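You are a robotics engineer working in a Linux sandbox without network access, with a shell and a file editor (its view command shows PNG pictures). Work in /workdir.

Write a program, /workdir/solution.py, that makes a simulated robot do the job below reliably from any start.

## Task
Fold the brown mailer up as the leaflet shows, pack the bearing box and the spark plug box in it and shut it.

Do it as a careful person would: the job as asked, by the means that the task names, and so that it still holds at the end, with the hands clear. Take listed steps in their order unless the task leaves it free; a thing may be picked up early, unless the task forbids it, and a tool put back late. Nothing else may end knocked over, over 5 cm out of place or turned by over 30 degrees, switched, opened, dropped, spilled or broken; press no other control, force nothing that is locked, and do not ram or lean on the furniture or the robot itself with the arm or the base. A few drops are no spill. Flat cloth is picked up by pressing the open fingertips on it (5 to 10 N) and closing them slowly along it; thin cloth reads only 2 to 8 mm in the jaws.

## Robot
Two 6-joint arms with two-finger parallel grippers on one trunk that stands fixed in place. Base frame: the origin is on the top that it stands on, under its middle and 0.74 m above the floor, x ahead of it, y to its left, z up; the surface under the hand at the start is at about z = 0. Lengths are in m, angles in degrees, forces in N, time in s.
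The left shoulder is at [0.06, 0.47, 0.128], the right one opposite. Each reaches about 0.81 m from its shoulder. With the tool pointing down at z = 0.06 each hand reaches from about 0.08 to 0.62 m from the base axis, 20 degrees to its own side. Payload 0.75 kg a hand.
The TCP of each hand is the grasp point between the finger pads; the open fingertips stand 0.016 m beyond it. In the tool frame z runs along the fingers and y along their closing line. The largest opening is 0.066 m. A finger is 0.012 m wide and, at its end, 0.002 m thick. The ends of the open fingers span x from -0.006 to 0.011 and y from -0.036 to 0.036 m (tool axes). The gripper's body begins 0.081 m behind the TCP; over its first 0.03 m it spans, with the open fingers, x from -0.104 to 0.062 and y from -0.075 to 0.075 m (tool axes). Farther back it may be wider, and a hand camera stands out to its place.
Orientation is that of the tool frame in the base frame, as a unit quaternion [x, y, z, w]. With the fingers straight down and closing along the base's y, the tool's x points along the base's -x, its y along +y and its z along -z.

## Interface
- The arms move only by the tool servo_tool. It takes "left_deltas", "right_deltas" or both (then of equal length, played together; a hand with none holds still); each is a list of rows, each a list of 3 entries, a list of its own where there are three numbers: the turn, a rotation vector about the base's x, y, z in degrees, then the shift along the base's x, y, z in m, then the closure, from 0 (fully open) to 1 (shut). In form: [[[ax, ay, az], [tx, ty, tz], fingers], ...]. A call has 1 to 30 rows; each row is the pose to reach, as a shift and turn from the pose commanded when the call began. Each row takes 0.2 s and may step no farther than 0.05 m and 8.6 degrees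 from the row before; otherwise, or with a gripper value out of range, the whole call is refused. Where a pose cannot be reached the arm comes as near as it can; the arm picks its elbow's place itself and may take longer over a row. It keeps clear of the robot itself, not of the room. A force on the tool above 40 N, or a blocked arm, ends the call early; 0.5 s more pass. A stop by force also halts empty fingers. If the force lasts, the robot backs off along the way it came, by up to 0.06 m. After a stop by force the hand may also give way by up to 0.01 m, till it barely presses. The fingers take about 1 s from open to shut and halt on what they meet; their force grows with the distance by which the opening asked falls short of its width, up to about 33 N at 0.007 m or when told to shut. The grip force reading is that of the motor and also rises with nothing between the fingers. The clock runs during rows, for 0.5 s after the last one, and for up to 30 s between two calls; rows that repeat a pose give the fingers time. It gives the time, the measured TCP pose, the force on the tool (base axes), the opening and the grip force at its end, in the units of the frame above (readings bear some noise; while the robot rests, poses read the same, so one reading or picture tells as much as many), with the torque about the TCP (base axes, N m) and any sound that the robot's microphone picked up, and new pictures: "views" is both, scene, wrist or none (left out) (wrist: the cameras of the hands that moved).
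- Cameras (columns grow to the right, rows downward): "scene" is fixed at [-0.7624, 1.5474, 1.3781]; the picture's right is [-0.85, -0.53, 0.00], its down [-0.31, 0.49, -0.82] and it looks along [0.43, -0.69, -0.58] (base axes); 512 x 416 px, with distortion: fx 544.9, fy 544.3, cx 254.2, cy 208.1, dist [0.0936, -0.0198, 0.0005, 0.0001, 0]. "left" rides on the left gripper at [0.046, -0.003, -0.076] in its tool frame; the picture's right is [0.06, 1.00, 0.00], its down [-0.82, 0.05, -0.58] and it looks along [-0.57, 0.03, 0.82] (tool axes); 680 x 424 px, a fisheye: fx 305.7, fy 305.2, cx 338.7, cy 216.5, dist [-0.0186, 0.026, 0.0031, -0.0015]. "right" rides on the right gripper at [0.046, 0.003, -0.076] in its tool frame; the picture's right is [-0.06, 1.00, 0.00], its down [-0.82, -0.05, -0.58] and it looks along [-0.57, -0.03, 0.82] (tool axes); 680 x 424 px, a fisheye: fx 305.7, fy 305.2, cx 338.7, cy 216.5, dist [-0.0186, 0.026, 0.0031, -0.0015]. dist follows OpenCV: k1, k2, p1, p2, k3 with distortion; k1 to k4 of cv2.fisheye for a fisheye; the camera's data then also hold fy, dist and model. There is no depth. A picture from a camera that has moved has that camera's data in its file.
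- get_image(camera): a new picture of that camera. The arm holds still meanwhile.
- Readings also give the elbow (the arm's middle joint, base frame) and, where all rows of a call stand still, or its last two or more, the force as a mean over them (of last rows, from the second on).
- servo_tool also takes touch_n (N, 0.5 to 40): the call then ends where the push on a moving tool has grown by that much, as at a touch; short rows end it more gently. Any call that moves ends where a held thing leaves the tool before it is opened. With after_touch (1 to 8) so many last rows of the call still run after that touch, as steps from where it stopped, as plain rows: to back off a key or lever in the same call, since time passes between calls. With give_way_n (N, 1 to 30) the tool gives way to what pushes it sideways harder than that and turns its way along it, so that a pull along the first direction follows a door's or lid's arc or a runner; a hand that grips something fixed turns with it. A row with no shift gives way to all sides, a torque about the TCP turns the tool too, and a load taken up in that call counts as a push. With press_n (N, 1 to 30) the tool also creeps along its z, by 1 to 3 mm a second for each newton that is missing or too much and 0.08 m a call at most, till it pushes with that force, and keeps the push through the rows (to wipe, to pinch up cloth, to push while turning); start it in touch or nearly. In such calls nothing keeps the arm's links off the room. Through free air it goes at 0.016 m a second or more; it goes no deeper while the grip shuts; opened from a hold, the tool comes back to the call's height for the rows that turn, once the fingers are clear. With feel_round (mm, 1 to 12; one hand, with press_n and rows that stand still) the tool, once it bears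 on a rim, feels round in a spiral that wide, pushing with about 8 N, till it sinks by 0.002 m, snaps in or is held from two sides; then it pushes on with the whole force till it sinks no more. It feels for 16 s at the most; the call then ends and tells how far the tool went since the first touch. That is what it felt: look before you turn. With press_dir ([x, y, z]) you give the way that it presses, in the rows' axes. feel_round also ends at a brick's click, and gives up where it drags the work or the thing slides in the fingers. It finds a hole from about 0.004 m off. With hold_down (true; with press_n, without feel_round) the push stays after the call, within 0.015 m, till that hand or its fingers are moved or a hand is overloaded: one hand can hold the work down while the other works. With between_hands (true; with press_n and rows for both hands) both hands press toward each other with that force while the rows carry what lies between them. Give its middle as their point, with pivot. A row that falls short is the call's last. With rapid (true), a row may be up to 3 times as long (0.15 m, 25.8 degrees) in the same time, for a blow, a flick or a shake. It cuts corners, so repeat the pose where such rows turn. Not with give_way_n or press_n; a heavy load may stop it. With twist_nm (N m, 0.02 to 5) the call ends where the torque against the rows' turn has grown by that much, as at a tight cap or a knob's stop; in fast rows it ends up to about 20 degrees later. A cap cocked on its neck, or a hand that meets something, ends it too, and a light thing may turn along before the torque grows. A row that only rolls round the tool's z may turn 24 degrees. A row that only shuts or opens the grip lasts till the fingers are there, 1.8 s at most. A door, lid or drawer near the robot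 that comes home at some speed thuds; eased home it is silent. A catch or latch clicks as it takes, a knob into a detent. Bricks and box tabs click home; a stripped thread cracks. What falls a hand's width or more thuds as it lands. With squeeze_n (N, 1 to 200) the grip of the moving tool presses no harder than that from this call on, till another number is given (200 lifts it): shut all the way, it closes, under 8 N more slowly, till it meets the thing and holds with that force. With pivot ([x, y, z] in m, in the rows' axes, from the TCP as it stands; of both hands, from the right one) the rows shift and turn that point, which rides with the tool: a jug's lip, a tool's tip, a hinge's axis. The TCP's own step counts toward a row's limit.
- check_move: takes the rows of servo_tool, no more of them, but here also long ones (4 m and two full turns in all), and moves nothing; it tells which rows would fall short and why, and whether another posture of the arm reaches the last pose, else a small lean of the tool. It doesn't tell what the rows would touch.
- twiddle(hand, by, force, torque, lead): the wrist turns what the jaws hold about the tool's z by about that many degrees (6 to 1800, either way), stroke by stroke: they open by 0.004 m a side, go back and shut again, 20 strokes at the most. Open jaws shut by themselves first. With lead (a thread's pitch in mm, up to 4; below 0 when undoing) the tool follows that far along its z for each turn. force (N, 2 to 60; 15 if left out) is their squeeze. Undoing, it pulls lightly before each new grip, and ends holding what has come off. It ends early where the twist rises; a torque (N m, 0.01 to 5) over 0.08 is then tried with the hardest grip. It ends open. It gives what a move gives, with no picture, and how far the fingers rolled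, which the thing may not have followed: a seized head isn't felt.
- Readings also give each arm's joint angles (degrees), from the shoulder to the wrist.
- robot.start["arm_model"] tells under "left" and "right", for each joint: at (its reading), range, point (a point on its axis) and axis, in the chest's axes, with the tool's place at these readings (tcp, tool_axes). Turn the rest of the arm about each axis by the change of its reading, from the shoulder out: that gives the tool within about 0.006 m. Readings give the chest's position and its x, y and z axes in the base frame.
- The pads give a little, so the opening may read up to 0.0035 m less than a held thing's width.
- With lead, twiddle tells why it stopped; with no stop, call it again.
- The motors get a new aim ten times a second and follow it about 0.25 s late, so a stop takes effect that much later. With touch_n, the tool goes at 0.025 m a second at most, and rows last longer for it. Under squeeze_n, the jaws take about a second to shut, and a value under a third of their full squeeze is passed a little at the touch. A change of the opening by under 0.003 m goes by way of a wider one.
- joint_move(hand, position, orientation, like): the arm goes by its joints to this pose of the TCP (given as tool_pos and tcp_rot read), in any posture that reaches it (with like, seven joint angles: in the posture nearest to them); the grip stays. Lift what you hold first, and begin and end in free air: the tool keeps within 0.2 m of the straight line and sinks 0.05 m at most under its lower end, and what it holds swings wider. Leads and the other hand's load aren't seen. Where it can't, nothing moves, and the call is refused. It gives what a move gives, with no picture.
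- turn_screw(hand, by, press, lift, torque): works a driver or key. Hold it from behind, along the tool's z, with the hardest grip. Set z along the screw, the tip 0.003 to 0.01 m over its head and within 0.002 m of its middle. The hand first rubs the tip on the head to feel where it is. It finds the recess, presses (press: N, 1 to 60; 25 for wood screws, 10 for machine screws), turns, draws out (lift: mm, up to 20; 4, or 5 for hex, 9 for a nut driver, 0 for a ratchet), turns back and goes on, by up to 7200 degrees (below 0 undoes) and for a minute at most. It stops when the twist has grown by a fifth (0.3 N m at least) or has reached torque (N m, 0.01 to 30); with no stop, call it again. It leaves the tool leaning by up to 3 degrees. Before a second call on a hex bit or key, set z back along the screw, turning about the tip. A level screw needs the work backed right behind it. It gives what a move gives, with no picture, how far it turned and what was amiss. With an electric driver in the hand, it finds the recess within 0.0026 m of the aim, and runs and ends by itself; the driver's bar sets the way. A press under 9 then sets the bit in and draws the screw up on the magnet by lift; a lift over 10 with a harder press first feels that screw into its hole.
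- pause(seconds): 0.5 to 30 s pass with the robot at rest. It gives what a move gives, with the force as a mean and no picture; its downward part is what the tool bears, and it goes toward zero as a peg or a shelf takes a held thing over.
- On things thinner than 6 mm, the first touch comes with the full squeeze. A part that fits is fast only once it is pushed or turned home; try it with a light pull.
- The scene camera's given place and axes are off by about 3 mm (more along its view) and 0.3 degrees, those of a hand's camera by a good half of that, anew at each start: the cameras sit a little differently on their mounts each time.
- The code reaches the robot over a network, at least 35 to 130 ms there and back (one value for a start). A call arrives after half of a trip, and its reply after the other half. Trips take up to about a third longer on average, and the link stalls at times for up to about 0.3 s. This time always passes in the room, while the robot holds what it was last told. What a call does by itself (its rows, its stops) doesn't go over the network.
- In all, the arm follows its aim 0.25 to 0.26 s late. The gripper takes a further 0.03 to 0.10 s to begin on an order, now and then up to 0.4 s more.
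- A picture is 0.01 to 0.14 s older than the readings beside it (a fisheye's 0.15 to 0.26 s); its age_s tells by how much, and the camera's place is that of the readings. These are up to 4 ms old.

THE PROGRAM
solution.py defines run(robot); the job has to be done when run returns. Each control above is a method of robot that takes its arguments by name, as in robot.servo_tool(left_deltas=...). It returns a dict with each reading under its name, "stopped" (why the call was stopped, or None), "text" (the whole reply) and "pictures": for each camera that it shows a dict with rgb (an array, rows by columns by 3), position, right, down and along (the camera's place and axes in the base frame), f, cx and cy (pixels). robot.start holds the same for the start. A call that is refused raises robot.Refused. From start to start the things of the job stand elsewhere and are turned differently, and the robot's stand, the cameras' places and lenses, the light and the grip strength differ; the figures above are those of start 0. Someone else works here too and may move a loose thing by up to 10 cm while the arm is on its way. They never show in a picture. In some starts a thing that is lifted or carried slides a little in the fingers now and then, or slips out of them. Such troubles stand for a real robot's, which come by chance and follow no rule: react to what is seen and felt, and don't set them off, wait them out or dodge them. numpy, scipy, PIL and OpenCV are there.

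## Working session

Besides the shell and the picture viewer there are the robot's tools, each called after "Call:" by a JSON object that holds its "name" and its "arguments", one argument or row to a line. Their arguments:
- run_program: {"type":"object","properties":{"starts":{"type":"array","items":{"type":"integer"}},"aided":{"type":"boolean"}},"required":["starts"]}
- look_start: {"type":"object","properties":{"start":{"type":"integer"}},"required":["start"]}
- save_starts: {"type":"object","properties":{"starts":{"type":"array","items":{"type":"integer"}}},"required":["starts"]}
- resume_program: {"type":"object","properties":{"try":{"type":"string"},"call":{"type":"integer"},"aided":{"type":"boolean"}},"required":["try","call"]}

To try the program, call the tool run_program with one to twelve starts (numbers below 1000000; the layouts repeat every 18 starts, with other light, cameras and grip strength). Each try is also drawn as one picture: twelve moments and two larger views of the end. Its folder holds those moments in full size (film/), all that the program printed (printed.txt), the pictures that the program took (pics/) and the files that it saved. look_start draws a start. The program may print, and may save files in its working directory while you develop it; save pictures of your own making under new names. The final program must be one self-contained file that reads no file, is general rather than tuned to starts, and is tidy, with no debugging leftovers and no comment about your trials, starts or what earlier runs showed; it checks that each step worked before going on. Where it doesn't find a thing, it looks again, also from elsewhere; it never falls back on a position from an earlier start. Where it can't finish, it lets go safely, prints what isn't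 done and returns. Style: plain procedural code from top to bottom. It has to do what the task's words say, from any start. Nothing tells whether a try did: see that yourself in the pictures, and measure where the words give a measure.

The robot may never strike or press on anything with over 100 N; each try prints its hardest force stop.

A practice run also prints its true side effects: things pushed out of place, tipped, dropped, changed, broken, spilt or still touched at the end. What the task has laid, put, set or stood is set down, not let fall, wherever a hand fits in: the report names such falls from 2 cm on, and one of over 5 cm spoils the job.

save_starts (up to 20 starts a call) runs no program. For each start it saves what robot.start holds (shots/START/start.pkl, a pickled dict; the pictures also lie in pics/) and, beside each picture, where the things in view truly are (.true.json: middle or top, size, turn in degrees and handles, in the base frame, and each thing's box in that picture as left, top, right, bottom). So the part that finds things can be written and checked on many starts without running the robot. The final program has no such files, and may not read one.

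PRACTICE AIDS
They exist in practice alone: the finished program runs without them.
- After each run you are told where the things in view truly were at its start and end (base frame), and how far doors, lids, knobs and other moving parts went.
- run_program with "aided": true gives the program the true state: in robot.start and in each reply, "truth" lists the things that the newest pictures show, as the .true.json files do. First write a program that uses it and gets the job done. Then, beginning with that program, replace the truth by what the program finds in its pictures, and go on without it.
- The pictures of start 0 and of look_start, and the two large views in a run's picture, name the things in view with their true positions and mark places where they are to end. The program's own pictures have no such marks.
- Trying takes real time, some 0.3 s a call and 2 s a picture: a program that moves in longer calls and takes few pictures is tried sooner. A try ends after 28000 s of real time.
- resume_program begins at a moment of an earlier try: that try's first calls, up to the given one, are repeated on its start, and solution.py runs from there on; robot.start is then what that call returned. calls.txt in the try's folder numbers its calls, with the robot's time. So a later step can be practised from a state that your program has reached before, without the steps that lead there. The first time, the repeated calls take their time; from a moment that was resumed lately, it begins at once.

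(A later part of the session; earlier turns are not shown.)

Call:
{"name": "run_program", "arguments": {
  "starts": [0,1,2,3,4,5,8,9],
  "aided": true
}}

```text
start 0: the program ran to its end; ended at 1227 s after 441 calls; force stops 5, the hardest at 40 N; side effects: none; picture: runs/066_start0/film.png
truly, at the start (base frame, m): brown mailer middle [0.187, 0.042, 0.002], turned -97.0 degrees; bearing box middle [0.244, -0.221, 0.009], turned 7.0 degrees; brown mailer inside top [0.191, 0.041, 0.003], turned -97.0 degrees; spark plug box middle [0.025, 0.25, 0.011], turned 33.0 degrees; brown mailer left back ear middle [0.287, 0.145, 0.002], turned to 0.0 degrees (shut 90.0, open 0.0); brown mailer left lid wing middle [0.374, 0.125, 0.002], turned to 0.0 degrees (shut 90.0, open 0.0); brown mailer right back ear middle [0.259, -0.083, 0.002], turned to 0.0 degrees (shut 90.0, open 0.0); brown mailer left wall top middle [0.207, 0.2, 0.002], turned to 0.0 degrees (shut 90.0, open 0.0); brown mailer left outer wall middle [0.202, 0.166, 0.002], turned to -0.0 degrees (shut 90.0, open 0.0); brown mailer left inner wall middle [0.211, 0.234, 0.002], turned to 0.0 degrees (shut 90.0, open 0.0); brown mailer right lid wing middle [0.348, -0.084, 0.002], turned to 0.0 degrees (shut 90.0, open 0.0); brown mailer right outer wall middle [0.172, -0.082, 0.002], turned to -0.0 degrees (shut 90.0, open 0.0); brown mailer right wall top middle [0.168, -0.117, 0.002], turned to 0.0 degrees (shut 90.0, open 0.0); brown mailer back wall middle [0.275, 0.031, 0.002], turned to -0.0 degrees (shut 90.0, open 0.0); brown mailer right inner wall middle [0.164, -0.151, 0.002], turned to 0.0 degrees (shut 90.0, open 0.0); brown mailer lid middle [0.361, 0.021, 0.002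], turned to -0.0 degrees (shut 90.0, open 0.0)
truly, at the end (base frame, m): brown mailer middle [0.251, 0.023, 0.002], turned -91.0 degrees; bearing box middle [0.21, -0.348, 0.009], turned -90.0 degrees; brown mailer inside top [0.255, 0.023, 0.003], turned -91.0 degrees; spark plug box middle [0.215, 0.344, 0.011], turned -180.0 degrees; brown mailer left lid wing middle [0.318, 0.126, 0.119], turned to 0.8 degrees (shut 90.0, open 0.0); brown mailer tuck flap middle [0.312, 0.021, 0.201], turned to -0.6 degrees (shut 90.0, open 0.0); brown mailer right lid wing middle [0.313, -0.084, 0.119], turned to 0.8 degrees (shut 90.0, open 0.0); brown mailer left front ear middle [0.219, 0.114, 0.033], turned to 88.8 degrees (shut 90.0, open 0.0); brown mailer left back ear middle [0.29, 0.114, 0.036], turned to 85.4 degrees (shut 90.0, open 0.0); brown mailer lid middle [0.316, 0.021, 0.118], turned to 13.8 degrees (shut 90.0, open 0.0); brown mailer right front ear middle [0.215, -0.068, 0.033], turned to 85.9 degrees (shut 90.0, open 0.0); brown mailer left wall top middle [0.254, 0.182, 0.002], turned to -0.1 degrees (shut 90.0, open 0.0); brown mailer left inner wall middle [0.255, 0.217, 0.002], turned to 0.0 degrees (shut 90.0, open 0.0); brown mailer left outer wall middle [0.253, 0.148, 0.002], turned to 0.0 degrees (shut 90.0, open 0.0); brown mailer right inner wall middle [0.246, -0.171, 0.003], turned to 1.0 degrees (shut 90.0, open 0.0); brown mailer right wall top middle [0.247, -0.137, 0.002], turned to 0.9 degrees (shut 90.0, open 0.0)
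truly, parts that move: brown mailer left back ear turns from 90 (shut) to 0 (open) degrees: 0 at the start, -15.8 to 147.1 on the way, 85.4 at the end; brown mailer left lid wing turns from 90 (shut) to 0 (open) degrees: 0 at the start, 0 to 1.5 on the way, 0.8 at the end; brown mailer right back ear turns from 90 (shut) to 0 (open) degrees: 0 at the start, -15.8 to 149.4 on the way, 86.6 at the end; brown mailer left wall top turns from 90 (shut) to 0 (open) degrees: 0 at the start, -0.7 to 0 on the way, -0.1 at the end; brown mailer left outer wall turns from 90 (shut) to 0 (open) degrees: -0 at the start, -0 to 0.3 on the way, 0 at the end; brown mailer left inner wall turns from 90 (shut) to 0 (open) degrees: 0 at the start, 0 to 0.8 on the way, 0 at the end; brown mailer right lid wing turns from 90 (shut) to 0 (open) degrees: 0 at the start, 0 to 7.8 on the way, 0.8 at the end; brown mailer right outer wall turns from 90 (shut) to 0 (open) degrees: -0 at the start, -0.1 to 0.8 on the way, 0 at the end
fold the back wall: stopped in row 6 (left hand): the force on the tool passed its limit at 40 N (the readings are from after the stop); the commanded pose is now the measured one
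lock the right side: stopped in row 9 (right hand): the force on the tool passed its limit at 40 N (the readings are from after the stop); the commanded pose is now the measured one
lock the right side: stopped in row 9 (right hand): the force on the tool passed its limit at 40 N (the readings are from after the stop); the commanded pose is now the measured one
lock the right side: stopped in row 9 (right hand): the force on the tool passed its limit at 40 N (the readings are from after the stop); the commanded pose is now the measured one
lock the right side: stopped in row 9 (right hand): the force on the tool passed its limit at 40 N (the readings are from after the stop); the commanded pose is now the measured one
Not done, with all that follows it: lock the right side

start 1: the program ran to its end; ended at 1473 s after 575 calls; force stops 1, the hardest at 47 N; side effects: none; picture: runs/066_start1/film.png
truly, at the start (base frame, m): brown mailer middle [0.131, -0.087, 0.002], turned -85.0 degrees; bearing box middle [0.259, -0.439, 0.009], turned -12.0 degrees; brown mailer inside top [0.135, -0.087, 0.003], turned -85.0 degrees; spark plug box middle [0.105, 0.268, 0.011], turned -83.0 degrees; brown mailer right inner wall middle [0.147, -0.281, 0.002], turned to 0.0 degrees (shut 90.0, open 0.0); brown mailer right wall top middle [0.144, -0.246, 0.002], turned to 0.0 degrees (shut 90.0, open 0.0); brown mailer right back ear middle [0.227, -0.195, 0.002], turned to 0.0 degrees (shut 90.0, open 0.0); brown mailer right lid wing middle [0.314, -0.178, 0.002], turned to 0.0 degrees (shut 90.0, open 0.0); brown mailer right outer wall middle [0.141, -0.212, 0.002], turned to -0.0 degrees (shut 90.0, open 0.0); brown mailer right front ear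 middle [0.054, -0.209, 0.002], turned to -0.0 degrees (shut 90.0, open 0.0); workshop manual middle [0.555, -0.43, 0.009], turned -84.0 degrees; brown mailer back wall middle [0.219, -0.08, 0.002], turned to -0.0 degrees (shut 90.0, open 0.0); brown mailer lid middle [0.305, -0.073, 0.002], turned to -0.0 degrees (shut 90.0, open 0.0); brown mailer tuck flap middle [0.388, -0.066, 0.002], turned to -0.0 degrees (shut 90.0, open 0.0)
truly, at the end (base frame, m): brown mailer middle [0.254, 0.021, 0.002], turned -89.0 degrees; bearing box middle [0.259, -0.439, 0.009], turned -12.0 degrees; brown mailer inside top [0.258, 0.021, 0.003], turned -89.0 degrees; spark plug box middle [0.208, 0.348, 0.011], turned 0.0 degrees; brown mailer left lid wing middle [0.312, 0.128, 0.119], turned to 0.6 degrees (shut 90.0, open 0.0); brown mailer tuck flap middle [0.309, 0.022, 0.201], turned to 0.0 degrees (shut 90.0, open 0.0); brown mailer right lid wing middle [0.317, -0.083, 0.119], turned to 0.6 degrees (shut 90.0, open 0.0); brown mailer right inner wall middle [0.257, -0.086, 0.067], turned to 65.9 degrees (shut 90.0, open 0.0); brown mailer right wall top middle [0.258, -0.115, 0.052], turned to 44.0 degrees (shut 90.0, open 0.0); brown mailer left front ear middle [0.217, 0.112, 0.034], turned to 85.3 degrees (shut 90.0, open 0.0); brown mailer right front ear middle [0.222, -0.072, 0.034], turned to 84.9 degrees (shut 90.0, open 0.0); brown mailer lid middle [0.315, 0.022, 0.119], turned to 11.8 degrees (shut 90.0, open 0.0); brown mailer left back ear middle [0.288, 0.113, 0.035], turned to 87.6 degrees (shut 90.0, open 0.0); brown mailer right outer wall middle [0.257, -0.094, 0.025], turned to 47.8 degrees (shut 90.0, open 0.0); brown mailer left wall top middle [0.25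, 0.181, 0.002], turned to -0.0 degrees (shut 90.0, open 0.0); brown mailer left inner wall middle [0.249, 0.215, 0.002], turned to 0.5 degrees (shut 90.0, open 0.0)
truly, parts that move: brown mailer right inner wall turns from 90 (shut) to 0 (open) degrees: 0 at the start, 0 to 115 on the way, 65.9 at the end; brown mailer right wall top turns from 90 (shut) to 0 (open) degrees: 0 at the start, -1.9 to 75.5 on the way, 44 at the end; brown mailer right back ear turns from 90 (shut) to 0 (open) degrees: 0 at the start, -16.6 to 155.2 on the way, 90.3 at the end; brown mailer right lid wing turns from 90 (shut) to 0 (open) degrees: 0 at the start, 0 to 6.4 on the way, 0.6 at the end; brown mailer right outer wall turns from 90 (shut) to 0 (open) degrees: -0 at the start, -0.2 to 91.8 on the way, 47.8 at the end; brown mailer right front ear turns from 90 (shut) to 0 (open) degrees: -0 at the start, -27.9 to 146.3 on the way, 84.9 at the end; brown mailer back wall turns from 90 (shut) to 0 (open) degrees: -0 at the start, -0 to 143.7 on the way, 82.4 at the end; brown mailer lid turns from 90 (shut) to 0 (open) degrees: -0 at the start, -0 to 30.4 on the way, 11.8 at the end
lock the right side: the right inner wall does not lift
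lock the right side: the right inner wall does not lift
lock the right side: stopped in row 3 (right hand): the force on the tool passed its limit at 47 N (the readings are from after the stop); the commanded pose is now the measured one
Not done, with all that follows it: lock the right side

start 2: the program ran to its end; ended at 507 s after 215 calls; force stops 6, the hardest at 54 N; side effects: none; picture: runs/066_start2/film.png
truly, at the start (base frame, m): brown mailer middle [0.179, 0.071, 0.002], turned 113.0 degrees; bearing box middle [0.228, 0.32, 0.009], turned -46.0 degrees; brown mailer inside top [0.175, 0.07, 0.003], turned 113.0 degrees; spark plug box middle [0.179, -0.283, 0.011], turned 137.0 degrees; brown mailer left front ear middle [0.304, -0.001, 0.002], turned to -0.0 degrees (shut 90.0, open 0.0); brown mailer left wall top middle [0.242, -0.076, 0.002], turned to 0.0 degrees (shut 90.0, open 0.0); brown mailer left inner wall middle [0.255, -0.107, 0.002], turned to 0.0 degrees (shut 90.0, open 0.0); brown mailer left outer wall middle [0.228, -0.044, 0.002], turned to -0.0 degrees (shut 90.0, open 0.0); brown mailer front wall middle [0.26, 0.106, 0.002], turned to 0.0 degrees (shut 90.0, open 0.0); brown mailer left back ear middle [0.144, -0.068, 0.002], turned to 0.0 degrees (shut 90.0, open 0.0); brown mailer right front ear middle [0.214, 0.211, 0.002], turned to -0.0 degrees (shut 90.0, open 0.0); brown mailer back wall middle [0.098, 0.037, 0.002], turned to -0.0 degrees (shut 90.0, open 0.0); brown mailer right outer wall middle [0.13, 0.186, 0.002], turned to -0.0 degrees (shut 90.0, open 0.0); brown mailer right wall top middle [0.117, 0.219, 0.002], turned to 0.0 degrees (shut 90.0, open 0.0); brown mailer left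 lid wing middle [0.059, -0.094, 0.002], turned to 0.0 degrees (shut 90.0, open 0.0); brown mailer right inner wall middle [0.103, 0.25, 0.002], turned to 0.0 degrees (shut 90.0, open 0.0)
truly, at the end (base frame, m): brown mailer middle [0.11, 0.01, 0.002], turned -90.0 degrees; bearing box middle [0.209, 0.346, 0.009], turned 0.0 degrees; brown mailer inside top [0.114, 0.01, 0.003], turned -90.0 degrees; spark plug box middle [0.21, -0.346, 0.011], turned 1.0 degrees; brown mailer left lid wing middle [0.263, 0.114, 0.07], turned to 0.3 degrees (shut 90.0, open 0.0); brown mailer right lid wing middle [0.262, -0.096, 0.071], turned to 1.3 degrees (shut 90.0, open 0.0); brown mailer left back ear middle [0.194, 0.124, 0.017], turned to 0.3 degrees (shut 90.0, open 0.0); brown mailer left wall top middle [0.111, 0.17, 0.002], turned to -0.2 degrees (shut 90.0, open 0.0); brown mailer left inner wall middle [0.112, 0.204, 0.002], turned to 0.2 degrees (shut 90.0, open 0.0); brown mailer left outer wall middle [0.111, 0.135, 0.002], turned to 0.0 degrees (shut 90.0, open 0.0); brown mailer right back ear middle [0.192, -0.105, 0.017], turned to 0.2 degrees (shut 90.0, open 0.0); brown mailer right inner wall middle [0.109, -0.184, 0.002], turned to 0.1 degrees (shut 90.0, open 0.0); brown mailer right wall top middle [0.11, -0.15, 0.002], turned to -0.1 degrees (shut 90.0, open 0.0); brown mailer right outer wall middle [0.11, -0.115, 0.002], turned to -0.0 degrees (shut 90.0, open 0.0); brown mailer lid middle [0.263, 0.009, 0.07], turned to 10.7 degrees (shut 90.0, open 0.0); brown mailer left front ear middle [0.025, 0.125, 0.002], turned to 0.2 degrees (shut 90.0, open 0.0)
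truly, parts that move: brown mailer left front ear turns from 90 (shut) to 0 (open) degrees: -0 at the start, -0.1 to 0.2 on the way, 0.2 at the end; brown mailer left wall top turns from 90 (shut) to 0 (open) degrees: 0 at the start, -1.1 to 0 on the way, -0.2 at the end; brown mailer left inner wall turns from 90 (shut) to 0 (open) degrees: 0 at the start, 0 to 1.1 on the way, 0.2 at the end; brown mailer left outer wall turns from 90 (shut) to 0 (open) degrees: -0 at the start, -0 to 0.2 on the way, 0 at the end; brown mailer front wall turns from 90 (shut) to 0 (open) degrees: 0 at the start, 0 to 0.2 on the way, 0.1 at the end; brown mailer left back ear turns from 90 (shut) to 0 (open) degrees: 0 at the start, -0.1 to 0.3 on the way, 0.3 at the end; brown mailer right front ear turns from 90 (shut) to 0 (open) degrees: -0 at the start, -0.2 to 0.2 on the way, 0.2 at the end; brown mailer back wall turns from 90 (shut) to 0 (open) degrees: -0 at the start, -0.1 to 68.7 on the way, 30.7 at the end
turn the blank round: stopped in row 4 (left hand): the force on the tool passed its limit at 54 N (the readings are from after the stop); the commanded pose is now the measured one
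drawing back: the left hand cannot reach [0.108 0.258 0.119]
turn the blank round: stopped in row 5 (left hand): the force on the tool passed its limit at 47 N (the readings are from after the stop); the commanded pose is now the measured one
drawing back: the left hand cannot reach [0.114 0.252 0.131]
fold the front wall: stopped in row 5 (left hand): the force on the tool passed its limit at 49 N (the readings are from after the stop); the commanded pose is now the measured one
fold the front wall: stopped in row 5 (left hand): the force on the tool passed its limit at 52 N (the readings are from after the stop); the commanded pose is now the measured one
fold the front wall: stopped in row 5 (left hand): the force on the tool passed its limit at 48 N (the readings are from after the stop); the commanded pose is now the measured one
fold the front wall: stopped in row 5 (left hand): the force on the tool passed its limit at 47 N (the readings are from after the stop); the commanded pose is now the measured one
Not done, with all that follows it: fold the front wall

start 3: the program ran to its end; ended at 789 s after 354 calls; force stops 1, the hardest at 40 N; side effects: none; picture: runs/066_start3/film.png
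truly, at the start (base frame, m): brown mailer middle [0.171, 0.003, 0.002], turned -102.0 degrees; bearing box middle [0.237, -0.275, 0.009], turned -1.0 degrees; brown mailer inside top [0.175, 0.003, 0.003], turned -102.0 degrees; spark plug box middle [0.206, 0.303, 0.011], turned 139.0 degrees; brown mailer right lid wing middle [0.32, -0.136, 0.002], turned to 0.0 degrees (shut 90.0, open 0.0); brown mailer lid middle [0.342, -0.033, 0.002], turned to -0.0 degrees (shut 90.0, open 0.0); brown mailer right back ear middle [0.232, -0.127, 0.002], turned to 0.0 degrees (shut 90.0, open 0.0); brown mailer left lid wing middle [0.364, 0.069, 0.002], turned to 0.0 degrees (shut 90.0, open 0.0); brown mailer left back ear middle [0.28, 0.098, 0.002], turned to 0.0 degrees (shut 90.0, open 0.0); brown mailer tuck flap middle [0.423, -0.051, 0.002], turned to -0.0 degrees (shut 90.0, open 0.0); brown mailer back wall middle [0.257, -0.015, 0.002], turned to -0.0 degrees (shut 90.0, open 0.0); mailer leaflet middle [0.55, -0.058, 0.133], turned -97.0 degrees; brown mailer left inner wall middle [0.212, 0.193, 0.002], turned to 0.0 degrees (shut 90.0, open 0.0); brown mailer left wall top middle [0.205, 0.16, 0.002], turned to 0.0 degrees (shut 90.0, open 0.0); brown mailer right outer wall middle [0.145, -0.119, 0.002], turned to -0.0 degrees (shut 90.0, open 0.0); brown mailer left outer wall middle [0.197, 0.126, 0.002], turned to -0.0 degrees (shut 90.0, open 0.0)
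truly, at the end (base frame, m): brown mailer middle [0.114, 0.06, 0.002], turned -93.0 degrees; bearing box middle [0.211, -0.347, 0.009], turned -89.0 degrees; brown mailer inside top [0.118, 0.06, 0.003], turned -93.0 degrees; spark plug box middle [0.213, 0.347, 0.011], turned 179.0 degrees; brown mailer left outer wall middle [0.121, 0.185, 0.002], turned to 0.1 degrees (shut 90.0, open 0.0); brown mailer left wall top middle [0.123, 0.22, 0.002], turned to -0.1 degrees (shut 90.0, open 0.0); brown mailer left back ear middle [0.207, 0.17, 0.002], turned to 0.3 degrees (shut 90.0, open 0.0); brown mailer left inner wall middle [0.125, 0.254, 0.002], turned to 0.1 degrees (shut 90.0, open 0.0); brown mailer right inner wall middle [0.104, -0.134, 0.002], turned to 0.1 degrees (shut 90.0, open 0.0); brown mailer right wall top middle [0.105, -0.099, 0.002], turned to -0.1 degrees (shut 90.0, open 0.0); brown mailer left front ear middle [0.034, 0.18, 0.002], turned to 0.2 degrees (shut 90.0, open 0.0); brown mailer right outer wall middle [0.107, -0.065, 0.002], turned to 0.1 degrees (shut 90.0, open 0.0); brown mailer right back ear middle [0.194, -0.059, 0.002], turned to 0.2 degrees (shut 90.0, open 0.0); brown mailer back wall middle [0.202, 0.055, 0.002], turned to 0.0 degrees (shut 90.0, open 0.0); brown mailer left lid wing middle [0.294, 0.156, 0.002], turned to 0.2 degrees (shut 90.0, open 0.0); brown mailer front wall middle [0.027, 0.065, 0.002], turned to 0.2 degrees (shut 90.0, open 0.0)
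truly, parts that move: brown mailer right lid wing turns from 90 (shut) to 0 (open) degrees: 0 at the start, -0.1 to 0.2 on the way, 0.1 at the end; brown mailer lid turns from 90 (shut) to 0 (open) degrees: -0 at the start, -0.1 to -0 on the way, -0 at the end; brown mailer right back ear turns from 90 (shut) to 0 (open) degrees: 0 at the start, 0 to 0.2 on the way, 0.2 at the end; brown mailer left lid wing turns from 90 (shut) to 0 (open) degrees: 0 at the start, 0 to 0.2 on the way, 0.2 at the end; brown mailer left back ear turns from 90 (shut) to 0 (open) degrees: 0 at the start, 0 to 0.3 on the way, 0.3 at the end; brown mailer tuck flap turns from 90 (shut) to 0 (open) degrees: -0 at the start, -0 to 0.3 on the way, 0.2 at the end; brown mailer back wall turns from 90 (shut) to 0 (open) degrees: -0 at the start, -0 to 0.3 on the way, 0 at the end; brown mailer left inner wall turns from 90 (shut) to 0 (open) degrees: 0 at the start, 0 to 0.4 on the way, 0.1 at the end
fold the back wall: the blank does not come to its place
fold the back wall: the blank does not come to its place
fold the back wall: the blank does not come to its place
fold the back wall: stopped in row 8 (left hand): the force on the tool passed its limit at 40 N (the readings are from after the stop); the commanded pose is now the measured one
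Not done, with all that follows it: fold the back wall

start 4: the program ran to its end; ended at 143 s after 86 calls; force stops 1, the hardest at 40 N; side effects: none; picture: runs/066_start4/film.png
truly, at the start (base frame, m): brown mailer middle [0.175, 0.114, 0.002], turned 61.0 degrees; bearing box middle [0.279, 0.446, 0.009], turned -125.0 degrees; brown mailer inside top [0.172, 0.116, 0.003], turned 61.0 degrees; spark plug box middle [0.076, -0.227, 0.011], turned 62.0 degrees; brown mailer right inner wall middle [0.27, 0.283, 0.002], turned to 0.0 degrees (shut 90.0, open 0.0); brown mailer right wall top middle [0.254, 0.253, 0.002], turned to 0.0 degrees (shut 90.0, open 0.0); brown mailer right outer wall middle [0.236, 0.223, 0.002], turned to -0.0 degrees (shut 90.0, open 0.0); brown mailer right front ear middle [0.307, 0.172, 0.002], turned to -0.0 degrees (shut 90.0, open 0.0); brown mailer right back ear middle [0.156, 0.257, 0.002], turned to 0.0 degrees (shut 90.0, open 0.0); brown mailer right lid wing middle [0.075, 0.292, 0.002], turned to 0.0 degrees (shut 90.0, open 0.0)
truly, at the end (base frame, m): brown mailer middle [0.175, 0.114, 0.002], turned 61.0 degrees; bearing box middle [0.279, 0.446, 0.009], turned -125.0 degrees; brown mailer inside top [0.172, 0.116, 0.003], turned 61.0 degrees; spark plug box middle [0.211, -0.345, 0.011], turned 1.0 degrees; brown mailer right back ear middle [0.156, 0.257, 0.002], turned to 0.0 degrees (shut 90.0, open 0.0); brown mailer back wall middle [0.098, 0.157, 0.002], turned to -0.0 degrees (shut 90.0, open 0.0); brown mailer right outer wall middle [0.236, 0.223, 0.002], turned to -0.0 degrees (shut 90.0, open 0.0); brown mailer right wall top middle [0.254, 0.253, 0.002],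 turned to 0.0 degrees (shut 90.0, open 0.0); brown mailer right lid wing middle [0.075, 0.292, 0.002], turned to 0.0 degrees (shut 90.0, open 0.0); brown mailer lid middle [0.023, 0.2, 0.002], turned to -0.0 degrees (shut 90.0, open 0.0); brown mailer right inner wall middle [0.27, 0.283, 0.002], turned to 0.0 degrees (shut 90.0, open 0.0); brown mailer right front ear middle [0.307, 0.172, 0.002], turned to -0.0 degrees (shut 90.0, open 0.0); brown mailer front wall middle [0.252, 0.071, 0.002], turned to 0.0 degrees (shut 90.0, open 0.0); brown mailer left back ear middle [0.043, 0.057, 0.002], turned to 0.0 degrees (shut 90.0, open 0.0); brown mailer left inner wall middle [0.08, -0.055, 0.002], turned to 0.0 degrees (shut 90.0, open 0.0); brown mailer left outer wall middle [0.114, 0.005, 0.002], turned to -0.0 degrees (shut 90.0, open 0.0)
truly, parts that move: brown mailer right inner wall turns from 90 (shut) to 0 (open) degrees: 0 at the start, 0 to 0 on the way, 0 at the end; brown mailer right wall top turns from 90 (shut) to 0 (open) degrees: 0 at the start, 0 to 0 on the way, 0 at the end; brown mailer right outer wall turns from 90 (shut) to 0 (open) degrees: -0 at the start, -0 to -0 on the way, -0 at the end; brown mailer right front ear turns from 90 (shut) to 0 (open) degrees: -0 at the start, -0 to -0 on the way, -0 at the end; brown mailer right back ear turns from 90 (shut) to 0 (open) degrees: 0 at the start, 0 to 0 on the way, 0 at the end; brown mailer right lid wing turns from 90 (shut) to 0 (open) degrees: 0 at the start, 0 to 0 on the way, 0 at the end; brown mailer back wall turns from 90 (shut) to 0 (open) degrees: -0 at the start, -0 to -0 on the way, -0 at the end; brown mailer lid turns from 90 (shut) to 0 (open) degrees: -0 at the start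, -0 to -0 on the way, -0 at the end
move the spark plug box aside: stopped in row 6 (right hand): the force on the tool passed its limit at 40 N (the readings are from after the stop); the commanded pose is now the measured one
turn the blank round: the blank lies where the hands cannot move it
turn the blank round: the blank lies where the hands cannot move it
turn the blank round: the blank lies where the hands cannot move it
turn the blank round: the blank lies where the hands cannot move it
Not done, with all that follows it: turn the blank round

start 5: the program ran to its end; ended at 1342 s after 536 calls; force stops 2, the hardest at 52 N; side effects: none; picture: runs/066_start5/film.png
truly, at the start (base frame, m): brown mailer middle [0.139, -0.062, 0.002], turned 87.0 degrees; brown mailer inside top [0.135, -0.062, 0.003], turned 87.0 degrees; spark plug box middle [0.313, -0.268, 0.011], turned -79.0 degrees; brown mailer right front ear middle [0.232, 0.048, 0.002], turned to -0.0 degrees (shut 90.0, open 0.0); brown mailer front wall middle [0.227, -0.067, 0.002], turned to 0.0 degrees (shut 90.0, open 0.0); brown mailer right outer wall middle [0.146, 0.063, 0.002], turned to -0.0 degrees (shut 90.0, open 0.0); brown mailer right wall top middle [0.148, 0.097, 0.002], turned to 0.0 degrees (shut 90.0, open 0.0); brown mailer left front ear middle [0.219, -0.182, 0.002], turned to -0.0 degrees (shut 90.0, open 0.0); brown mailer right inner wall middle [0.149, 0.132, 0.002], turned to 0.0 degrees (shut 90.0, open 0.0); brown mailer left inner wall middle [0.128, -0.256, 0.002], turned to 0.0 degrees (shut 90.0, open 0.0); brown mailer left wall top middle [0.13, -0.222, 0.002], turned to 0.0 degrees (shut 90.0, open 0.0); brown mailer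 left outer wall middle [0.132, -0.187, 0.002], turned to -0.0 degrees (shut 90.0, open 0.0); brown mailer right back ear middle [0.059, 0.057, 0.002], turned to 0.0 degrees (shut 90.0, open 0.0); brown mailer back wall middle [0.051, -0.057, 0.002], turned to -0.0 degrees (shut 90.0, open 0.0); brown mailer left back ear middle [0.046, -0.172, 0.002], turned to 0.0 degrees (shut 90.0, open 0.0); brown mailer lid middle [-0.035, -0.053, 0.002], turned to -0.0 degrees (shut 90.0, open 0.0)
truly, at the end (base frame, m): brown mailer middle [0.264, 0.011, 0.002], turned -88.0 degrees; bearing box middle [0.201, 0.343, 0.009], turned 90.0 degrees; brown mailer inside top [0.268, 0.011, 0.003], turned -88.0 degrees; spark plug box middle [0.212, -0.345, 0.011], turned 180.0 degrees; brown mailer left lid wing middle [0.323, 0.118, 0.119], turned to 0.7 degrees (shut 90.0, open 0.0); brown mailer right lid wing middle [0.324, -0.092, 0.119], turned to 13.9 degrees (shut 90.0, open 0.0); brown mailer right inner wall middle [0.268, -0.098, 0.068], turned to 72.4 degrees (shut 90.0, open 0.0); brown mailer tuck flap middle [0.321, 0.013, 0.201], turned to -0.0 degrees (shut 90.0, open 0.0); brown mailer right wall top middle [0.269, -0.125, 0.052], turned to 34.2 degrees (shut 90.0, open 0.0); brown mailer left front ear middle [0.227, 0.101, 0.034], turned to 87.8 degrees (shut 90.0, open 0.0); brown mailer right front ear middle [0.233, -0.08, 0.034], turned to 89.2 degrees (shut 90.0, open 0.0); brown mailer right outer wall middle [0.268, -0.104, 0.025], turned to 47.6 degrees (shut 90.0, open 0.0); brown mailer left back ear middle [0.298, 0.101, 0.035], turned to 91.7 degrees (shut 90.0, open 0.0); brown mailer lid middle [0.327, 0.013, 0.119], turned to 12.3 degrees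 (shut 90.0, open 0.0); brown mailer left wall top middle [0.259, 0.171, 0.002], turned to 0.4 degrees (shut 90.0, open 0.0); brown mailer left inner wall middle [0.258, 0.205, 0.002], turned to 0.0 degrees (shut 90.0, open 0.0)
truly, parts that move: brown mailer right front ear turns from 90 (shut) to 0 (open) degrees: -0 at the start, -29.5 to 152.7 on the way, 89.2 at the end; brown mailer front wall turns from 90 (shut) to 0 (open) degrees: 0 at the start, 0 to 147.5 on the way, 85.5 at the end; brown mailer right outer wall turns from 90 (shut) to 0 (open) degrees: -0 at the start, -0.1 to 91.2 on the way, 47.6 at the end; brown mailer right wall top turns from 90 (shut) to 0 (open) degrees: 0 at the start, -0.6 to 67.5 on the way, 34.2 at the end; brown mailer left front ear turns from 90 (shut) to 0 (open) degrees: -0 at the start, -29.5 to 150.8 on the way, 87.8 at the end; brown mailer right inner wall turns from 90 (shut) to 0 (open) degrees: 0 at the start, -0.2 to 121.8 on the way, 72.4 at the end; brown mailer left inner wall turns from 90 (shut) to 0 (open) degrees: 0 at the start, 0 to 0.9 on the way, 0 at the end; brown mailer left wall top turns from 90 (shut) to 0 (open) degrees: 0 at the start, -0.8 to 1.1 on the way, 0.4 at the end
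lock the right side: stopped in row 3 (right hand): the force on the tool passed its limit at 46 N (the readings are from after the stop); the commanded pose is now the measured one
lock the right side: stopped in row 3 (right hand): the force on the tool passed its limit at 52 N (the readings are from after the stop); the commanded pose is now the measured one
lock the right side: the blank lies where the hands cannot move it
Not done, with all that follows it: lock the right side

start 8: the program ran to its end; ended at 1248 s after 497 calls; force stops 0; side effects: none; picture: runs/066_start8/film.png
truly, at the start (base frame, m): brown mailer middle [0.155, -0.017, 0.002], turned 119.0 degrees; bearing box middle [0.186, 0.308, 0.009], turned 11.0 degrees; brown mailer inside top [0.151, -0.019, 0.003], turned 119.0 degrees; spark plug box middle [0.136, -0.276, 0.011], turned 136.0 degrees; brown mailer left front ear middle [0.287, -0.075, 0.002], turned to -0.0 degrees (shut 90.0, open 0.0); brown mailer front wall middle [0.231, 0.026, 0.002], turned to 0.0 degrees (shut 90.0, open 0.0); brown mailer left inner wall middle [0.25, -0.186, 0.002], turned to 0.0 degrees (shut 90.0, open 0.0); brown mailer left wall top middle [0.233, -0.156, 0.002], turned to 0.0 degrees (shut 90.0, open 0.0); brown mailer left outer wall middle [0.216, -0.126, 0.002], turned to -0.0 degrees (shut 90.0, open 0.0); brown mailer right front ear middle [0.173, 0.126, 0.002], turned to -0.0 degrees (shut 90.0, open 0.0); brown mailer left back ear middle [0.136, -0.16, 0.002], turned to 0.0 degrees (shut 90.0, open 0.0); brown mailer right outer wall middle [0.093, 0.092, 0.002], turned to -0.0 degrees (shut 90.0, open 0.0); brown mailer right wall top middle [0.076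, 0.122, 0.002], turned to 0.0 degrees (shut 90.0, open 0.0); brown mailer back wall middle [0.078, -0.06, 0.002], turned to -0.0 degrees (shut 90.0, open 0.0); brown mailer right inner wall middle [0.059, 0.152, 0.002], turned to 0.0 degrees (shut 90.0, open 0.0); brown mailer left lid wing middle [0.054, -0.195, 0.002], turned to 0.0 degrees (shut 90.0, open 0.0)
truly, at the end (base frame, m): brown mailer middle [0.259, -0.012, 0.002], turned -90.0 degrees; bearing box middle [0.207, 0.348, 0.009], turned 90.0 degrees; brown mailer inside top [0.263, -0.012, 0.003], turned -90.0 degrees; spark plug box middle [0.205, -0.349, 0.011], turned 0.0 degrees; brown mailer right lid wing middle [0.319, -0.118, 0.119], turned to 8.4 degrees (shut 90.0, open 0.0); brown mailer right inner wall middle [0.258, -0.117, 0.07], turned to 72.9 degrees (shut 90.0, open 0.0); brown mailer right wall top middle [0.258, -0.145, 0.054], turned to 32.7 degrees (shut 90.0, open 0.0); brown mailer left lid wing middle [0.323, 0.092, 0.119], turned to 0.7 degrees (shut 90.0, open 0.0); brown mailer tuck flap middle [0.321, -0.013, 0.202], turned to 0.0 degrees (shut 90.0, open 0.0); brown mailer right front ear middle [0.225, -0.102, 0.033], turned to 89.5 degrees (shut 90.0, open 0.0); brown mailer left front ear middle [0.226, 0.079, 0.033], turned to 86.8 degrees (shut 90.0, open 0.0); brown mailer right outer wall middle [0.258, -0.125, 0.026], turned to 51.5 degrees (shut 90.0, open 0.0); brown mailer right back ear middle [0.294, -0.104, 0.035], turned to 87.0 degrees (shut 90.0, open 0.0); brown mailer lid middle [0.323, -0.013, 0.119], turned to 9.8 degrees (shut 90.0, open 0.0); brown mailer left inner wall middle [0.26, 0.182, 0.002], turned to 0.4 degrees (shut 90.0, open 0.0);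 brown mailer left wall top middle [0.26, 0.147, 0.002], turned to -0.4 degrees (shut 90.0, open 0.0)
truly, parts that move: brown mailer left front ear turns from 90 (shut) to 0 (open) degrees: -0 at the start, -30.2 to 149.4 on the way, 86.8 at the end; brown mailer front wall turns from 90 (shut) to 0 (open) degrees: 0 at the start, 0 to 147.6 on the way, 86.6 at the end; brown mailer left inner wall turns from 90 (shut) to 0 (open) degrees: 0 at the start, 0 to 1.6 on the way, 0.4 at the end; brown mailer left wall top turns from 90 (shut) to 0 (open) degrees: 0 at the start, -1.5 to 0.2 on the way, -0.4 at the end; brown mailer left outer wall turns from 90 (shut) to 0 (open) degrees: -0 at the start, -0.3 to 4.9 on the way, 0 at the end; brown mailer right front ear turns from 90 (shut) to 0 (open) degrees: -0 at the start, -30.2 to 153.5 on the way, 89.5 at the end; brown mailer left back ear turns from 90 (shut) to 0 (open) degrees: 0 at the start, -24.2 to 144.9 on the way, 84.3 at the end; brown mailer right outer wall turns from 90 (shut) to 0 (open) degrees: -0 at the start, -0.1 to 90.5 on the way, 51.5 at the end
lock the right side: the blank lies where the hands cannot move it
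lock the right side: the blank lies where the hands cannot move it
lock the right side: the blank lies where the hands cannot move it
Not done, with all that follows it: lock the right side

start 9: the program ran to its end; ended at 1241 s after 491 calls; force stops 2, the hardest at 50 N; side effects: none; picture: runs/066_start9/film.png
truly, at the start (base frame, m): brown mailer middle [0.174, -0.046, 0.002], turned -61.0 degrees; bearing box middle [0.195, -0.375, 0.009], turned 102.0 degrees; brown mailer inside top [0.178, -0.044, 0.003], turned -61.0 degrees; spark plug box middle [0.259, 0.358, 0.011], turned -71.0 degrees; brown mailer left lid wing middle [0.276, 0.131, 0.002], turned to 0.0 degrees (shut 90.0, open 0.0); brown mailer lid middle [0.327, 0.039, 0.002], turned to -0.0 degrees (shut 90.0, open 0.0); brown mailer tuck flap middle [0.399, 0.079, 0.002], turned to -0.0 degrees (shut 90.0, open 0.0); brown mailer right inner wall middle [0.268, -0.216, 0.002], turned to 0.0 degrees (shut 90.0, open 0.0); brown mailer right back ear middle [0.306, -0.104, 0.002], turned to 0.0 degrees (shut 90.0, open 0.0); brown mailer right wall top middle [0.252, -0.186, 0.002], turned to 0.0 degrees (shut 90.0, open 0.0); brown mailer back wall middle [0.251, -0.003, 0.002], turned to -0.0 degrees (shut 90.0, open 0.0); brown mailer left back ear middle [0.194, 0.097, 0.002], turned to 0.0 degrees (shut 90.0, open 0.0); brown mailer right lid wing middle [0.378, -0.053, 0.002], turned to 0.0 degrees (shut 90.0, open 0.0); brown mailer right outer wall middle [0.235, -0.155, 0.002], turned to -0.0 degrees (shut 90.0, open 0.0); mailer leaflet middle [0.575, -0.063, 0.133], turned -98.0 degrees; brown mailer left outer wall middle [0.114, 0.063, 0.002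], turned to -0.0 degrees (shut 90.0, open 0.0)
truly, at the end (base frame, m): brown mailer middle [0.259, 0.017, 0.002], turned -88.0 degrees; bearing box middle [0.195, -0.375, 0.009], turned 102.0 degrees; brown mailer inside top [0.263, 0.017, 0.003], turned -88.0 degrees; spark plug box middle [0.259, 0.358, 0.011], turned -71.0 degrees; brown mailer left lid wing middle [0.315, 0.124, 0.119], turned to 0.7 degrees (shut 90.0, open 0.0); brown mailer tuck flap middle [0.31, 0.019, 0.201], turned to -0.5 degrees (shut 90.0, open 0.0); brown mailer right lid wing middle [0.322, -0.086, 0.119], turned to 2.5 degrees (shut 90.0, open 0.0); brown mailer right inner wall middle [0.263, -0.091, 0.066], turned to 70.6 degrees (shut 90.0, open 0.0); brown mailer right wall top middle [0.264, -0.119, 0.052], turned to 39.8 degrees (shut 90.0, open 0.0); brown mailer left front ear middle [0.222, 0.105, 0.034], turned to 89.9 degrees (shut 90.0, open 0.0); brown mailer right front ear middle [0.229, -0.076, 0.034], turned to 87.3 degrees (shut 90.0, open 0.0); brown mailer lid middle [0.319, 0.019, 0.118], turned to 14.8 degrees (shut 90.0, open 0.0); brown mailer left back ear middle [0.292, 0.109, 0.035], turned to 87.0 degrees (shut 90.0, open 0.0); brown mailer right outer wall middle [0.263, -0.098, 0.025], turned to 47.4 degrees (shut 90.0, open 0.0); brown mailer left wall top middle [0.253, 0.176, 0.002], turned to -0.2 degrees (shut 90.0, open 0.0); brown mailer left inner wall middle [0.252, 0.211, 0.002], turned to 0.7 degrees (shut 90.0, open 0.0)
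truly, parts that move: brown mailer left lid wing turns from 90 (shut) to 0 (open) degrees: 0 at the start, 0 to 1.9 on the way, 0.7 at the end; brown mailer lid turns from 90 (shut) to 0 (open) degrees: -0 at the start, -0 to 37.7 on the way, 14.8 at the end; brown mailer tuck flap turns from 90 (shut) to 0 (open) degrees: -0 at the start, -1.4 to -0 on the way, -0.5 at the end; brown mailer right inner wall turns from 90 (shut) to 0 (open) degrees: 0 at the start, 0 to 118 on the way, 70.6 at the end; brown mailer right back ear turns from 90 (shut) to 0 (open) degrees: 0 at the start, -18.1 to 136.6 on the way, 79.3 at the end; brown mailer right wall top turns from 90 (shut) to 0 (open) degrees: 0 at the start, -0.3 to 73.7 on the way, 39.8 at the end; brown mailer back wall turns from 90 (shut) to 0 (open) degrees: -0 at the start, -0 to 144.4 on the way, 81.5 at the end; brown mailer left back ear turns from 90 (shut) to 0 (open) degrees: 0 at the start, -18.1 to 149.5 on the way, 87 at the end
lock the right side: stopped in row 3 (right hand): the force on the tool passed its limit at 50 N (the readings are from after the stop); the commanded pose is now the measured one
lock the right side: stopped in row 3 (right hand): the force on the tool passed its limit at 48 N (the readings are from after the stop); the commanded pose is now the measured one
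lock the right side: the blank lies where the hands cannot move it
Not done, with all that follows it: lock the right side
```

```bash
cd /workdir; for k in 1 5 8 9; do echo "## $k"; sed -n '/lock the right side fold_side/,$p' runs/066_start$k/log.txt | cut -c1-130 | head -42 | grep -v "^>" | awk 'NR<=30'; tail -1 runs/066_start$k/log.txt; done
```

```text
## 1
lift_edge n=304 t=891 r=683 (247,7,-91) 
lift_edge n=313 t=917 r=708 (247,8,-91) 
lift_edge n=322 t=943 r=737 (248,9,-90) riw=4
lift_edge n=332 t=970 r=773 (248,9,-90) 
!! lock the right side: the right inner wall does not lift
carry_out n=341 t=986 r=791 (249,20,-91) bw=82
slide_blank n=352 t=1014 r=812 (251,2,-90) 
lift_edge n=367 t=1057 r=846 (251,3,-90) 
lift_edge n=377 t=1084 r=870 (251,4,-90) 
lift_edge n=387 t=1111 r=895 (251,4,-90) 
lift_edge n=397 t=1137 r=918 (251,4,-90) 
!! lock the right side: the right inner wall does not lift
carry_out n=406 t=1154 r=929 (252,14,-90) 
lift_edge n=423 t=1200 r=966 (252,15,-90) 
lift_edge n=432 t=1226 r=993 (252,15,-90) 
      .roll_ 444 [86 4 7 89 90 85 80] tip 124 -15 82 F 5 -2 -1 op 40/0 M 0 0 2 t0
      .roll_ 446 [92 17 14 109 99 85 80] tip 104 -15 78 F 3 2 2 op 39/0 M 0 0 2 t0
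      .roll_ 448 [92 40 14 106 97 85 80] tip 98 -15 73 F -2 4 7 op 40/0 M 0 0 2 t0
      .roll_ 450 [90 73 16 90 94 85 81] tip 96 -15 63 F 1 3 8 op 40/1 M 0 0 2 t0
      .roll_ 452 [89 76 62 89 91 85 81] tip 96 -16 52 F -2 1 8 op 40/2 M 0 0 2 t0
      .roll_ 454 [89 75 95 89 89 85 82] tip 102 -18 39 F 2 -3 1 op 41/4 M 0 0 2 t0
      .roll_ 457 [88 67 84 89 89 85 82] tip 85 -14 26 F -6 2 3 op 40/1 M 0 0 2 t0
      .pinch 468 [90 65 91 90 90 84 82] tip 83 -13 12 F 9 0 4 op 34/5 M 6 0 2 t0
    469  stopped in row 3 (right hand): the held thing left the tool; the commanded pose is now the measured one
      .pinch 472 [89 67 97 89 89 84 82] tip 87 -14 11 F 11 -1 -2 op 26/2 M 5 -1 3 t1
    473  stopped in row 4 (right hand): the held thing left the tool; the commanded pose is now the measured one
      .pinch 476 [90 67 103 92 91 84 82] tip 89 -13 13 F 6 1 2 op 20/6 M 4 1 2 t0
      .pinch 478 [89 67 104 89 89 84 82] tip 91 -13 13 F 0 0 1 op 16/2 M 4 1 2 t0
    479  stopped in row 3 (right hand): the held thing left the tool; the commanded pose is now the measured one
      .pinch 482 [90 68 109 90 90 84 82] tip 93 -15 14 F 11 -4 0 op 12/5 M 4 0 2 t0
END 575 real 1262 cpu 13
## 5
lift_edge n=345 t=998 r=805 (259,0,-89) 
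lift_edge n=356 t=1024 r=830 (259,1,-89) 
lift_edge n=365 t=1049 r=851 (259,1,-88) row=4
      .roll_ 377 [88 4 4 89 89 87 73] tip 123 -15 81 F -4 3 3 op 40/0 M 0 0 2 t0
      .roll_ 379 [91 20 10 108 93 86 73] tip 104 -15 77 F 1 1 4 op 39/0 M 0 0 2 t0
      .roll_ 381 [91 44 11 104 96 86 73] tip 97 -15 71 F -4 5 8 op 40/0 M 0 0 2 t0
      .roll_ 383 [90 68 17 90 100 86 74] tip 95 -16 63 F 3 1 5 op 40/1 M 0 0 2 t0
      .roll_ 385 [91 57 52 100 99 86 74] tip 95 -16 59 F 5 -3 15 op 40/2 M 0 0 2 t0
      .roll_ 387 [88 47 92 89 89 85 74] tip 96 -15 49 F -1 -1 14 op 41/4 M 0 0 2 t0
      .roll_ 390 [89 43 102 89 89 85 75] tip 83 -15 30 F 0 0 6 op 40/1 M 0 0 2 t0
      .pinch 399 [90 46 106 90 90 85 77] tip 82 -14 15 F 8 -2 8 op 35/6 M 5 1 2 t0
      .pinch 401 [89 47 112 89 89 85 78] tip 86 -14 14 F 11 -3 7 op 29/12 M 5 1 2 t0
      .pinch 403 [90 49 115 90 89 85 78] tip 88 -14 14 F 10 -4 6 op 24/17 M 5 1 2 t0
      .pinch 405 [90 53 117 90 90 85 79] tip 91 -14 14 F -3 2 9 op 18/17 M 5 1 2 t0
      .pinch 407 [90 53 122 90 90 85 80] tip 93 -14 12 F -1 2 8 op 13/8 M 5 1 2 t0
      .pinch 409 [90 50 118 90 90 85 80] tip 90 -16 9 F -2 0 -5 op 22/1 M 5 1 2 t0
      .press 411 [90 48 115 90 90 85 80] tip 89 -16 24 F -11 4 1 op 22/1 M 5 1 2 t0
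      .press 413 [90 57 121 90 90 85 80] tip 94 -15 23 F 0 1 0 op 9/13 M 5 2 2 t0
      .press 415 [90 60 119 90 90 85 80] tip 95 -16 17 F 8 -1 13 op 9/11 M 5 2 2 t0
      .press 417 [90 60 119 90 90 85 80] tip 95 -15 19 F 0 0 1 op 9/11 M 5 2 2 t0
      .press 419 [90 55 116 90 90 85 80] tip 94 -16 19 F -4 0 1 op 22/1 M 5 2 2 t0
      .press 421 [89 52 110 89 89 85 80] tip 89 -15 26 F -6 2 -4 op 22/0 M 5 2 2 t0
      .press 423 [90 59 120 90 90 86 80] tip 94 -15 26 F -1 2 4 op 9/12 M 5 2 2 t0
      .press 425 [90 61 119 90 90 86 80] tip 95 -15 18 F 6 0 10 op 9/10 M 5 2 2 t0
      .press 427 [90 61 119 90 90 86 80] tip 95 -15 19 F -2 2 1 op 9/10 M 5 2 2 t0
      .press 429 [90 56 115 90 90 86 80] tip 94 -15 19 F -3 2 -1 op 22/0 M 5 2 2 t0
      .press 431 [89 52 110 89 89 86 80] tip 88 -15 26 F -11 5 -1 op 22/1 M 5 2 2 t0
      .press 433 [90 59 120 90 90 86 80] tip 95 -15 25 F -1 2 0 op 8/13 M 5 2 2 t0
      .press 435 [90 61 119 90 90 86 80] tip 95 -15 22 F 3 -1 19 op 8/14 M 5 2 2 t0
      .press 437 [90 61 119 90 90 86 80] tip 94 -15 23 F 1 0 0 op 8/14 M 5 2 2 t0
END 536 real 1161 cpu 13
## 8
lift_edge n=334 t=974 r=808 (254,-5,-91) 
lift_edge n=344 t=1000 r=837 (255,-5,-91) 
lift_edge n=354 t=1027 r=863 (255,-4,-91) row=5
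      .roll_ 366 [79 10 15 90 90 87 75] tip 123 -15 83 F 6 -2 -2 op 40/0 M 1 0 2 t0
      .roll_ 368 [90 17 21 90 91 87 75] tip 103 -15 77 F 1 0 4 op 40/0 M 1 0 2 t0
      .roll_ 370 [90 34 29 91 93 87 75] tip 97 -15 72 F -3 5 5 op 40/0 M 1 0 2 t0
      .roll_ 372 [88 67 31 90 93 87 75] tip 96 -15 62 F 2 2 4 op 40/1 M 1 0 2 t0
      .roll_ 374 [88 53 83 90 89 87 75] tip 96 -16 52 F 3 1 6 op 41/3 M 1 0 2 t0
      .roll_ 376 [89 48 98 90 89 87 75] tip 97 -16 46 F -8 -1 15 op 41/4 M 1 0 2 t0
      .roll_ 379 [89 45 104 90 89 87 77] tip 85 -15 27 F -4 2 3 op 40/1 M 1 0 2 t0
    387  stopped in row 9 (right hand): the held thing left the tool; the commanded pose is now the measured one
      .pinch 390 [90 45 109 90 92 87 78] tip 86 -14 12 F 16 -5 1 op 34/9 M 10 0 3 t1
      .pinch 392 [90 47 113 90 89 87 78] tip 89 -13 13 F 9 -1 2 op 28/11 M 10 0 4 t1
    393  stopped in row 6 (right hand): the held thing left the tool; the commanded pose is now the measured one
    394  stopped in row 5 (right hand): the held thing left the tool; the commanded pose is now the measured one
    395  stopped in row 2 (right hand): the held thing left the tool; the commanded pose is now the measured one
      .pinch 398 [90 49 113 90 89 87 81] tip 93 -14 13 F 0 1 0 op 20/2 M 9 1 2 t0
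    399  stopped in row 4 (right hand): the held thing left the tool; the commanded pose is now the measured one
      .pinch 402 [90 53 119 90 90 87 81] tip 94 -13 13 F 13 -2 2 op 16/8 M 9 2 2 t0
    403  stopped in row 3 (right hand): the held thing left the tool; the commanded pose is now the measured one
    404  stopped in row 2 (right hand): the held thing left the tool; the commanded pose is now the measured one
      .pinch 407 [90 57 122 90 90 87 81] tip 96 -15 13 F 5 -1 5 op 9/25 M 8 4 2 t0
      .pinch 409 [90 53 113 90 90 87 81] tip 90 -16 13 F -8 4 0 op 22/3 M 8 4 2 t0
      .press 411 [90 52 114 90 90 87 81] tip 88 -16 30 F -6 0 -2 op 22/2 M 7 4 11 t5
      .press 413 [90 58 120 90 90 87 81] tip 93 -14 28 F 4 0 0 op 10/10 M 7 4 10 t5
      .press 415 [90 61 119 90 90 87 82] tip 96 -17 13 F -2 2 1 op 9/8 M 7 3 2 t0
      .press 417 [90 61 119 90 90 87 82] tip 96 -16 14 F -8 3 -1 op 9/8 M 7 3 2 t0
      .press 419 [90 55 115 90 90 87 82] tip 94 -16 14 F -4 1 -4 op 22/1 M 7 3 2 t0
      .press 421 [90 50 113 90 90 87 82] tip 88 -15 29 F -7 1 -1 op 22/2 M 7 3 5 t2
      .press 423 [90 59 120 90 90 87 82] tip 95 -15 27 F 7 -1 -1 op 8/18 M 7 4 4 t2
END 497 real 1127 cpu 12
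## 9
lift_edge n=287 t=870 r=683 (254,4,-89) 
lift_edge n=297 t=896 r=712 (254,5,-89) row=3
lift_edge n=308 t=924 r=742 (254,5,-89) row=6
      .roll_ 321 [87 4 4 89 89 86 79] tip 122 -15 82 F -2 1 2 op 40/0 M 0 0 2 t0
      .roll_ 323 [91 19 10 100 93 86 79] tip 103 -16 78 F 4 1 4 op 39/0 M 0 0 2 t0
      .roll_ 325 [91 45 10 98 93 86 79] tip 96 -16 72 F -2 4 4 op 40/0 M 0 0 2 t0
      .roll_ 327 [89 73 18 89 92 86 80] tip 95 -16 62 F 1 1 5 op 40/0 M 0 0 2 t0
      .roll_ 329 [88 74 68 89 89 86 81] tip 96 -17 51 F 4 -1 3 op 41/3 M 0 0 2 t0
      .roll_ 331 [89 71 97 89 89 86 81] tip 99 -17 39 F -8 1 5 op 41/4 M 0 0 2 t0
      .roll_ 334 [88 65 89 89 89 86 82] tip 86 -15 25 F -5 2 2 op 40/1 M 0 0 2 t0
    342  stopped in row 9 (right hand): the held thing left the tool; the commanded pose is now the measured one
      .pinch 345 [90 60 95 90 89 86 82] tip 83 -14 11 F 2 1 0 op 35/5 M 8 0 4 t1
    346  stopped in row 4 (right hand): the held thing left the tool; the commanded pose is now the measured one
      .pinch 349 [90 64 99 90 90 86 82] tip 87 -13 13 F -1 3 0 op 27/2 M 7 1 2 t0
    350  stopped in row 4 (right hand): the held thing left the tool; the commanded pose is now the measured one
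      .pinch 353 [90 64 103 90 90 86 82] tip 90 -13 14 F 6 0 3 op 21/6 M 7 2 2 t0
    354  stopped in row 3 (right hand): the held thing left the tool; the commanded pose is now the measured one
      .pinch 357 [90 64 108 90 90 86 82] tip 92 -13 14 F 6 0 1 op 16/5 M 7 2 2 t0
    358  stopped in row 3 (right hand): the held thing left the tool; the commanded pose is now the measured one
      .pinch 361 [90 65 111 90 90 86 82] tip 94 -13 13 F 5 -1 1 op 13/4 M 7 2 2 t0
      .pinch 363 [90 62 104 90 89 86 82] tip 89 -13 14 F -9 4 0 op 22/2 M 7 2 2 t0
      .press 365 [89 62 104 89 89 86 82] tip 87 -13 31 F -3 3 -2 op 22/1 M 7 2 12 t5
      .press 367 [90 65 115 90 90 86 82] tip 93 -13 30 F 4 1 2 op 9/12 M 7 2 10 t5
      .press 369 [90 66 114 90 90 86 82] tip 96 -16 13 F 9 -1 2 op 9/10 M 8 0 2 t0
      .press 371 [90 65 114 90 90 86 82] tip 96 -16 13 F -8 2 1 op 9/10 M 8 0 2 t0
      .press 373 [90 64 107 90 89 86 82] tip 95 -16 13 F -5 2 -1 op 22/0 M 8 0 2 t0
      .press 375 [89 60 103 89 89 86 82] tip 88 -16 29 F -1 0 -3 op 22/2 M 7 0 6 t3
      .press 377 [90 63 117 90 90 86 82] tip 94 -13 28 F 3 0 1 op 9/8 M 7 2 5 t2
      .press 379 [90 64 116 90 90 86 82] tip 96 -15 16 F 7 0 5 op 9/9 M 7 1 2 t0
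      .press 381 [90 64 116 90 90 86 82] tip 96 -15 16 F -5 3 0 op 9/9 M 7 1 2 t0
END 491 real 1086 cpu 12
```

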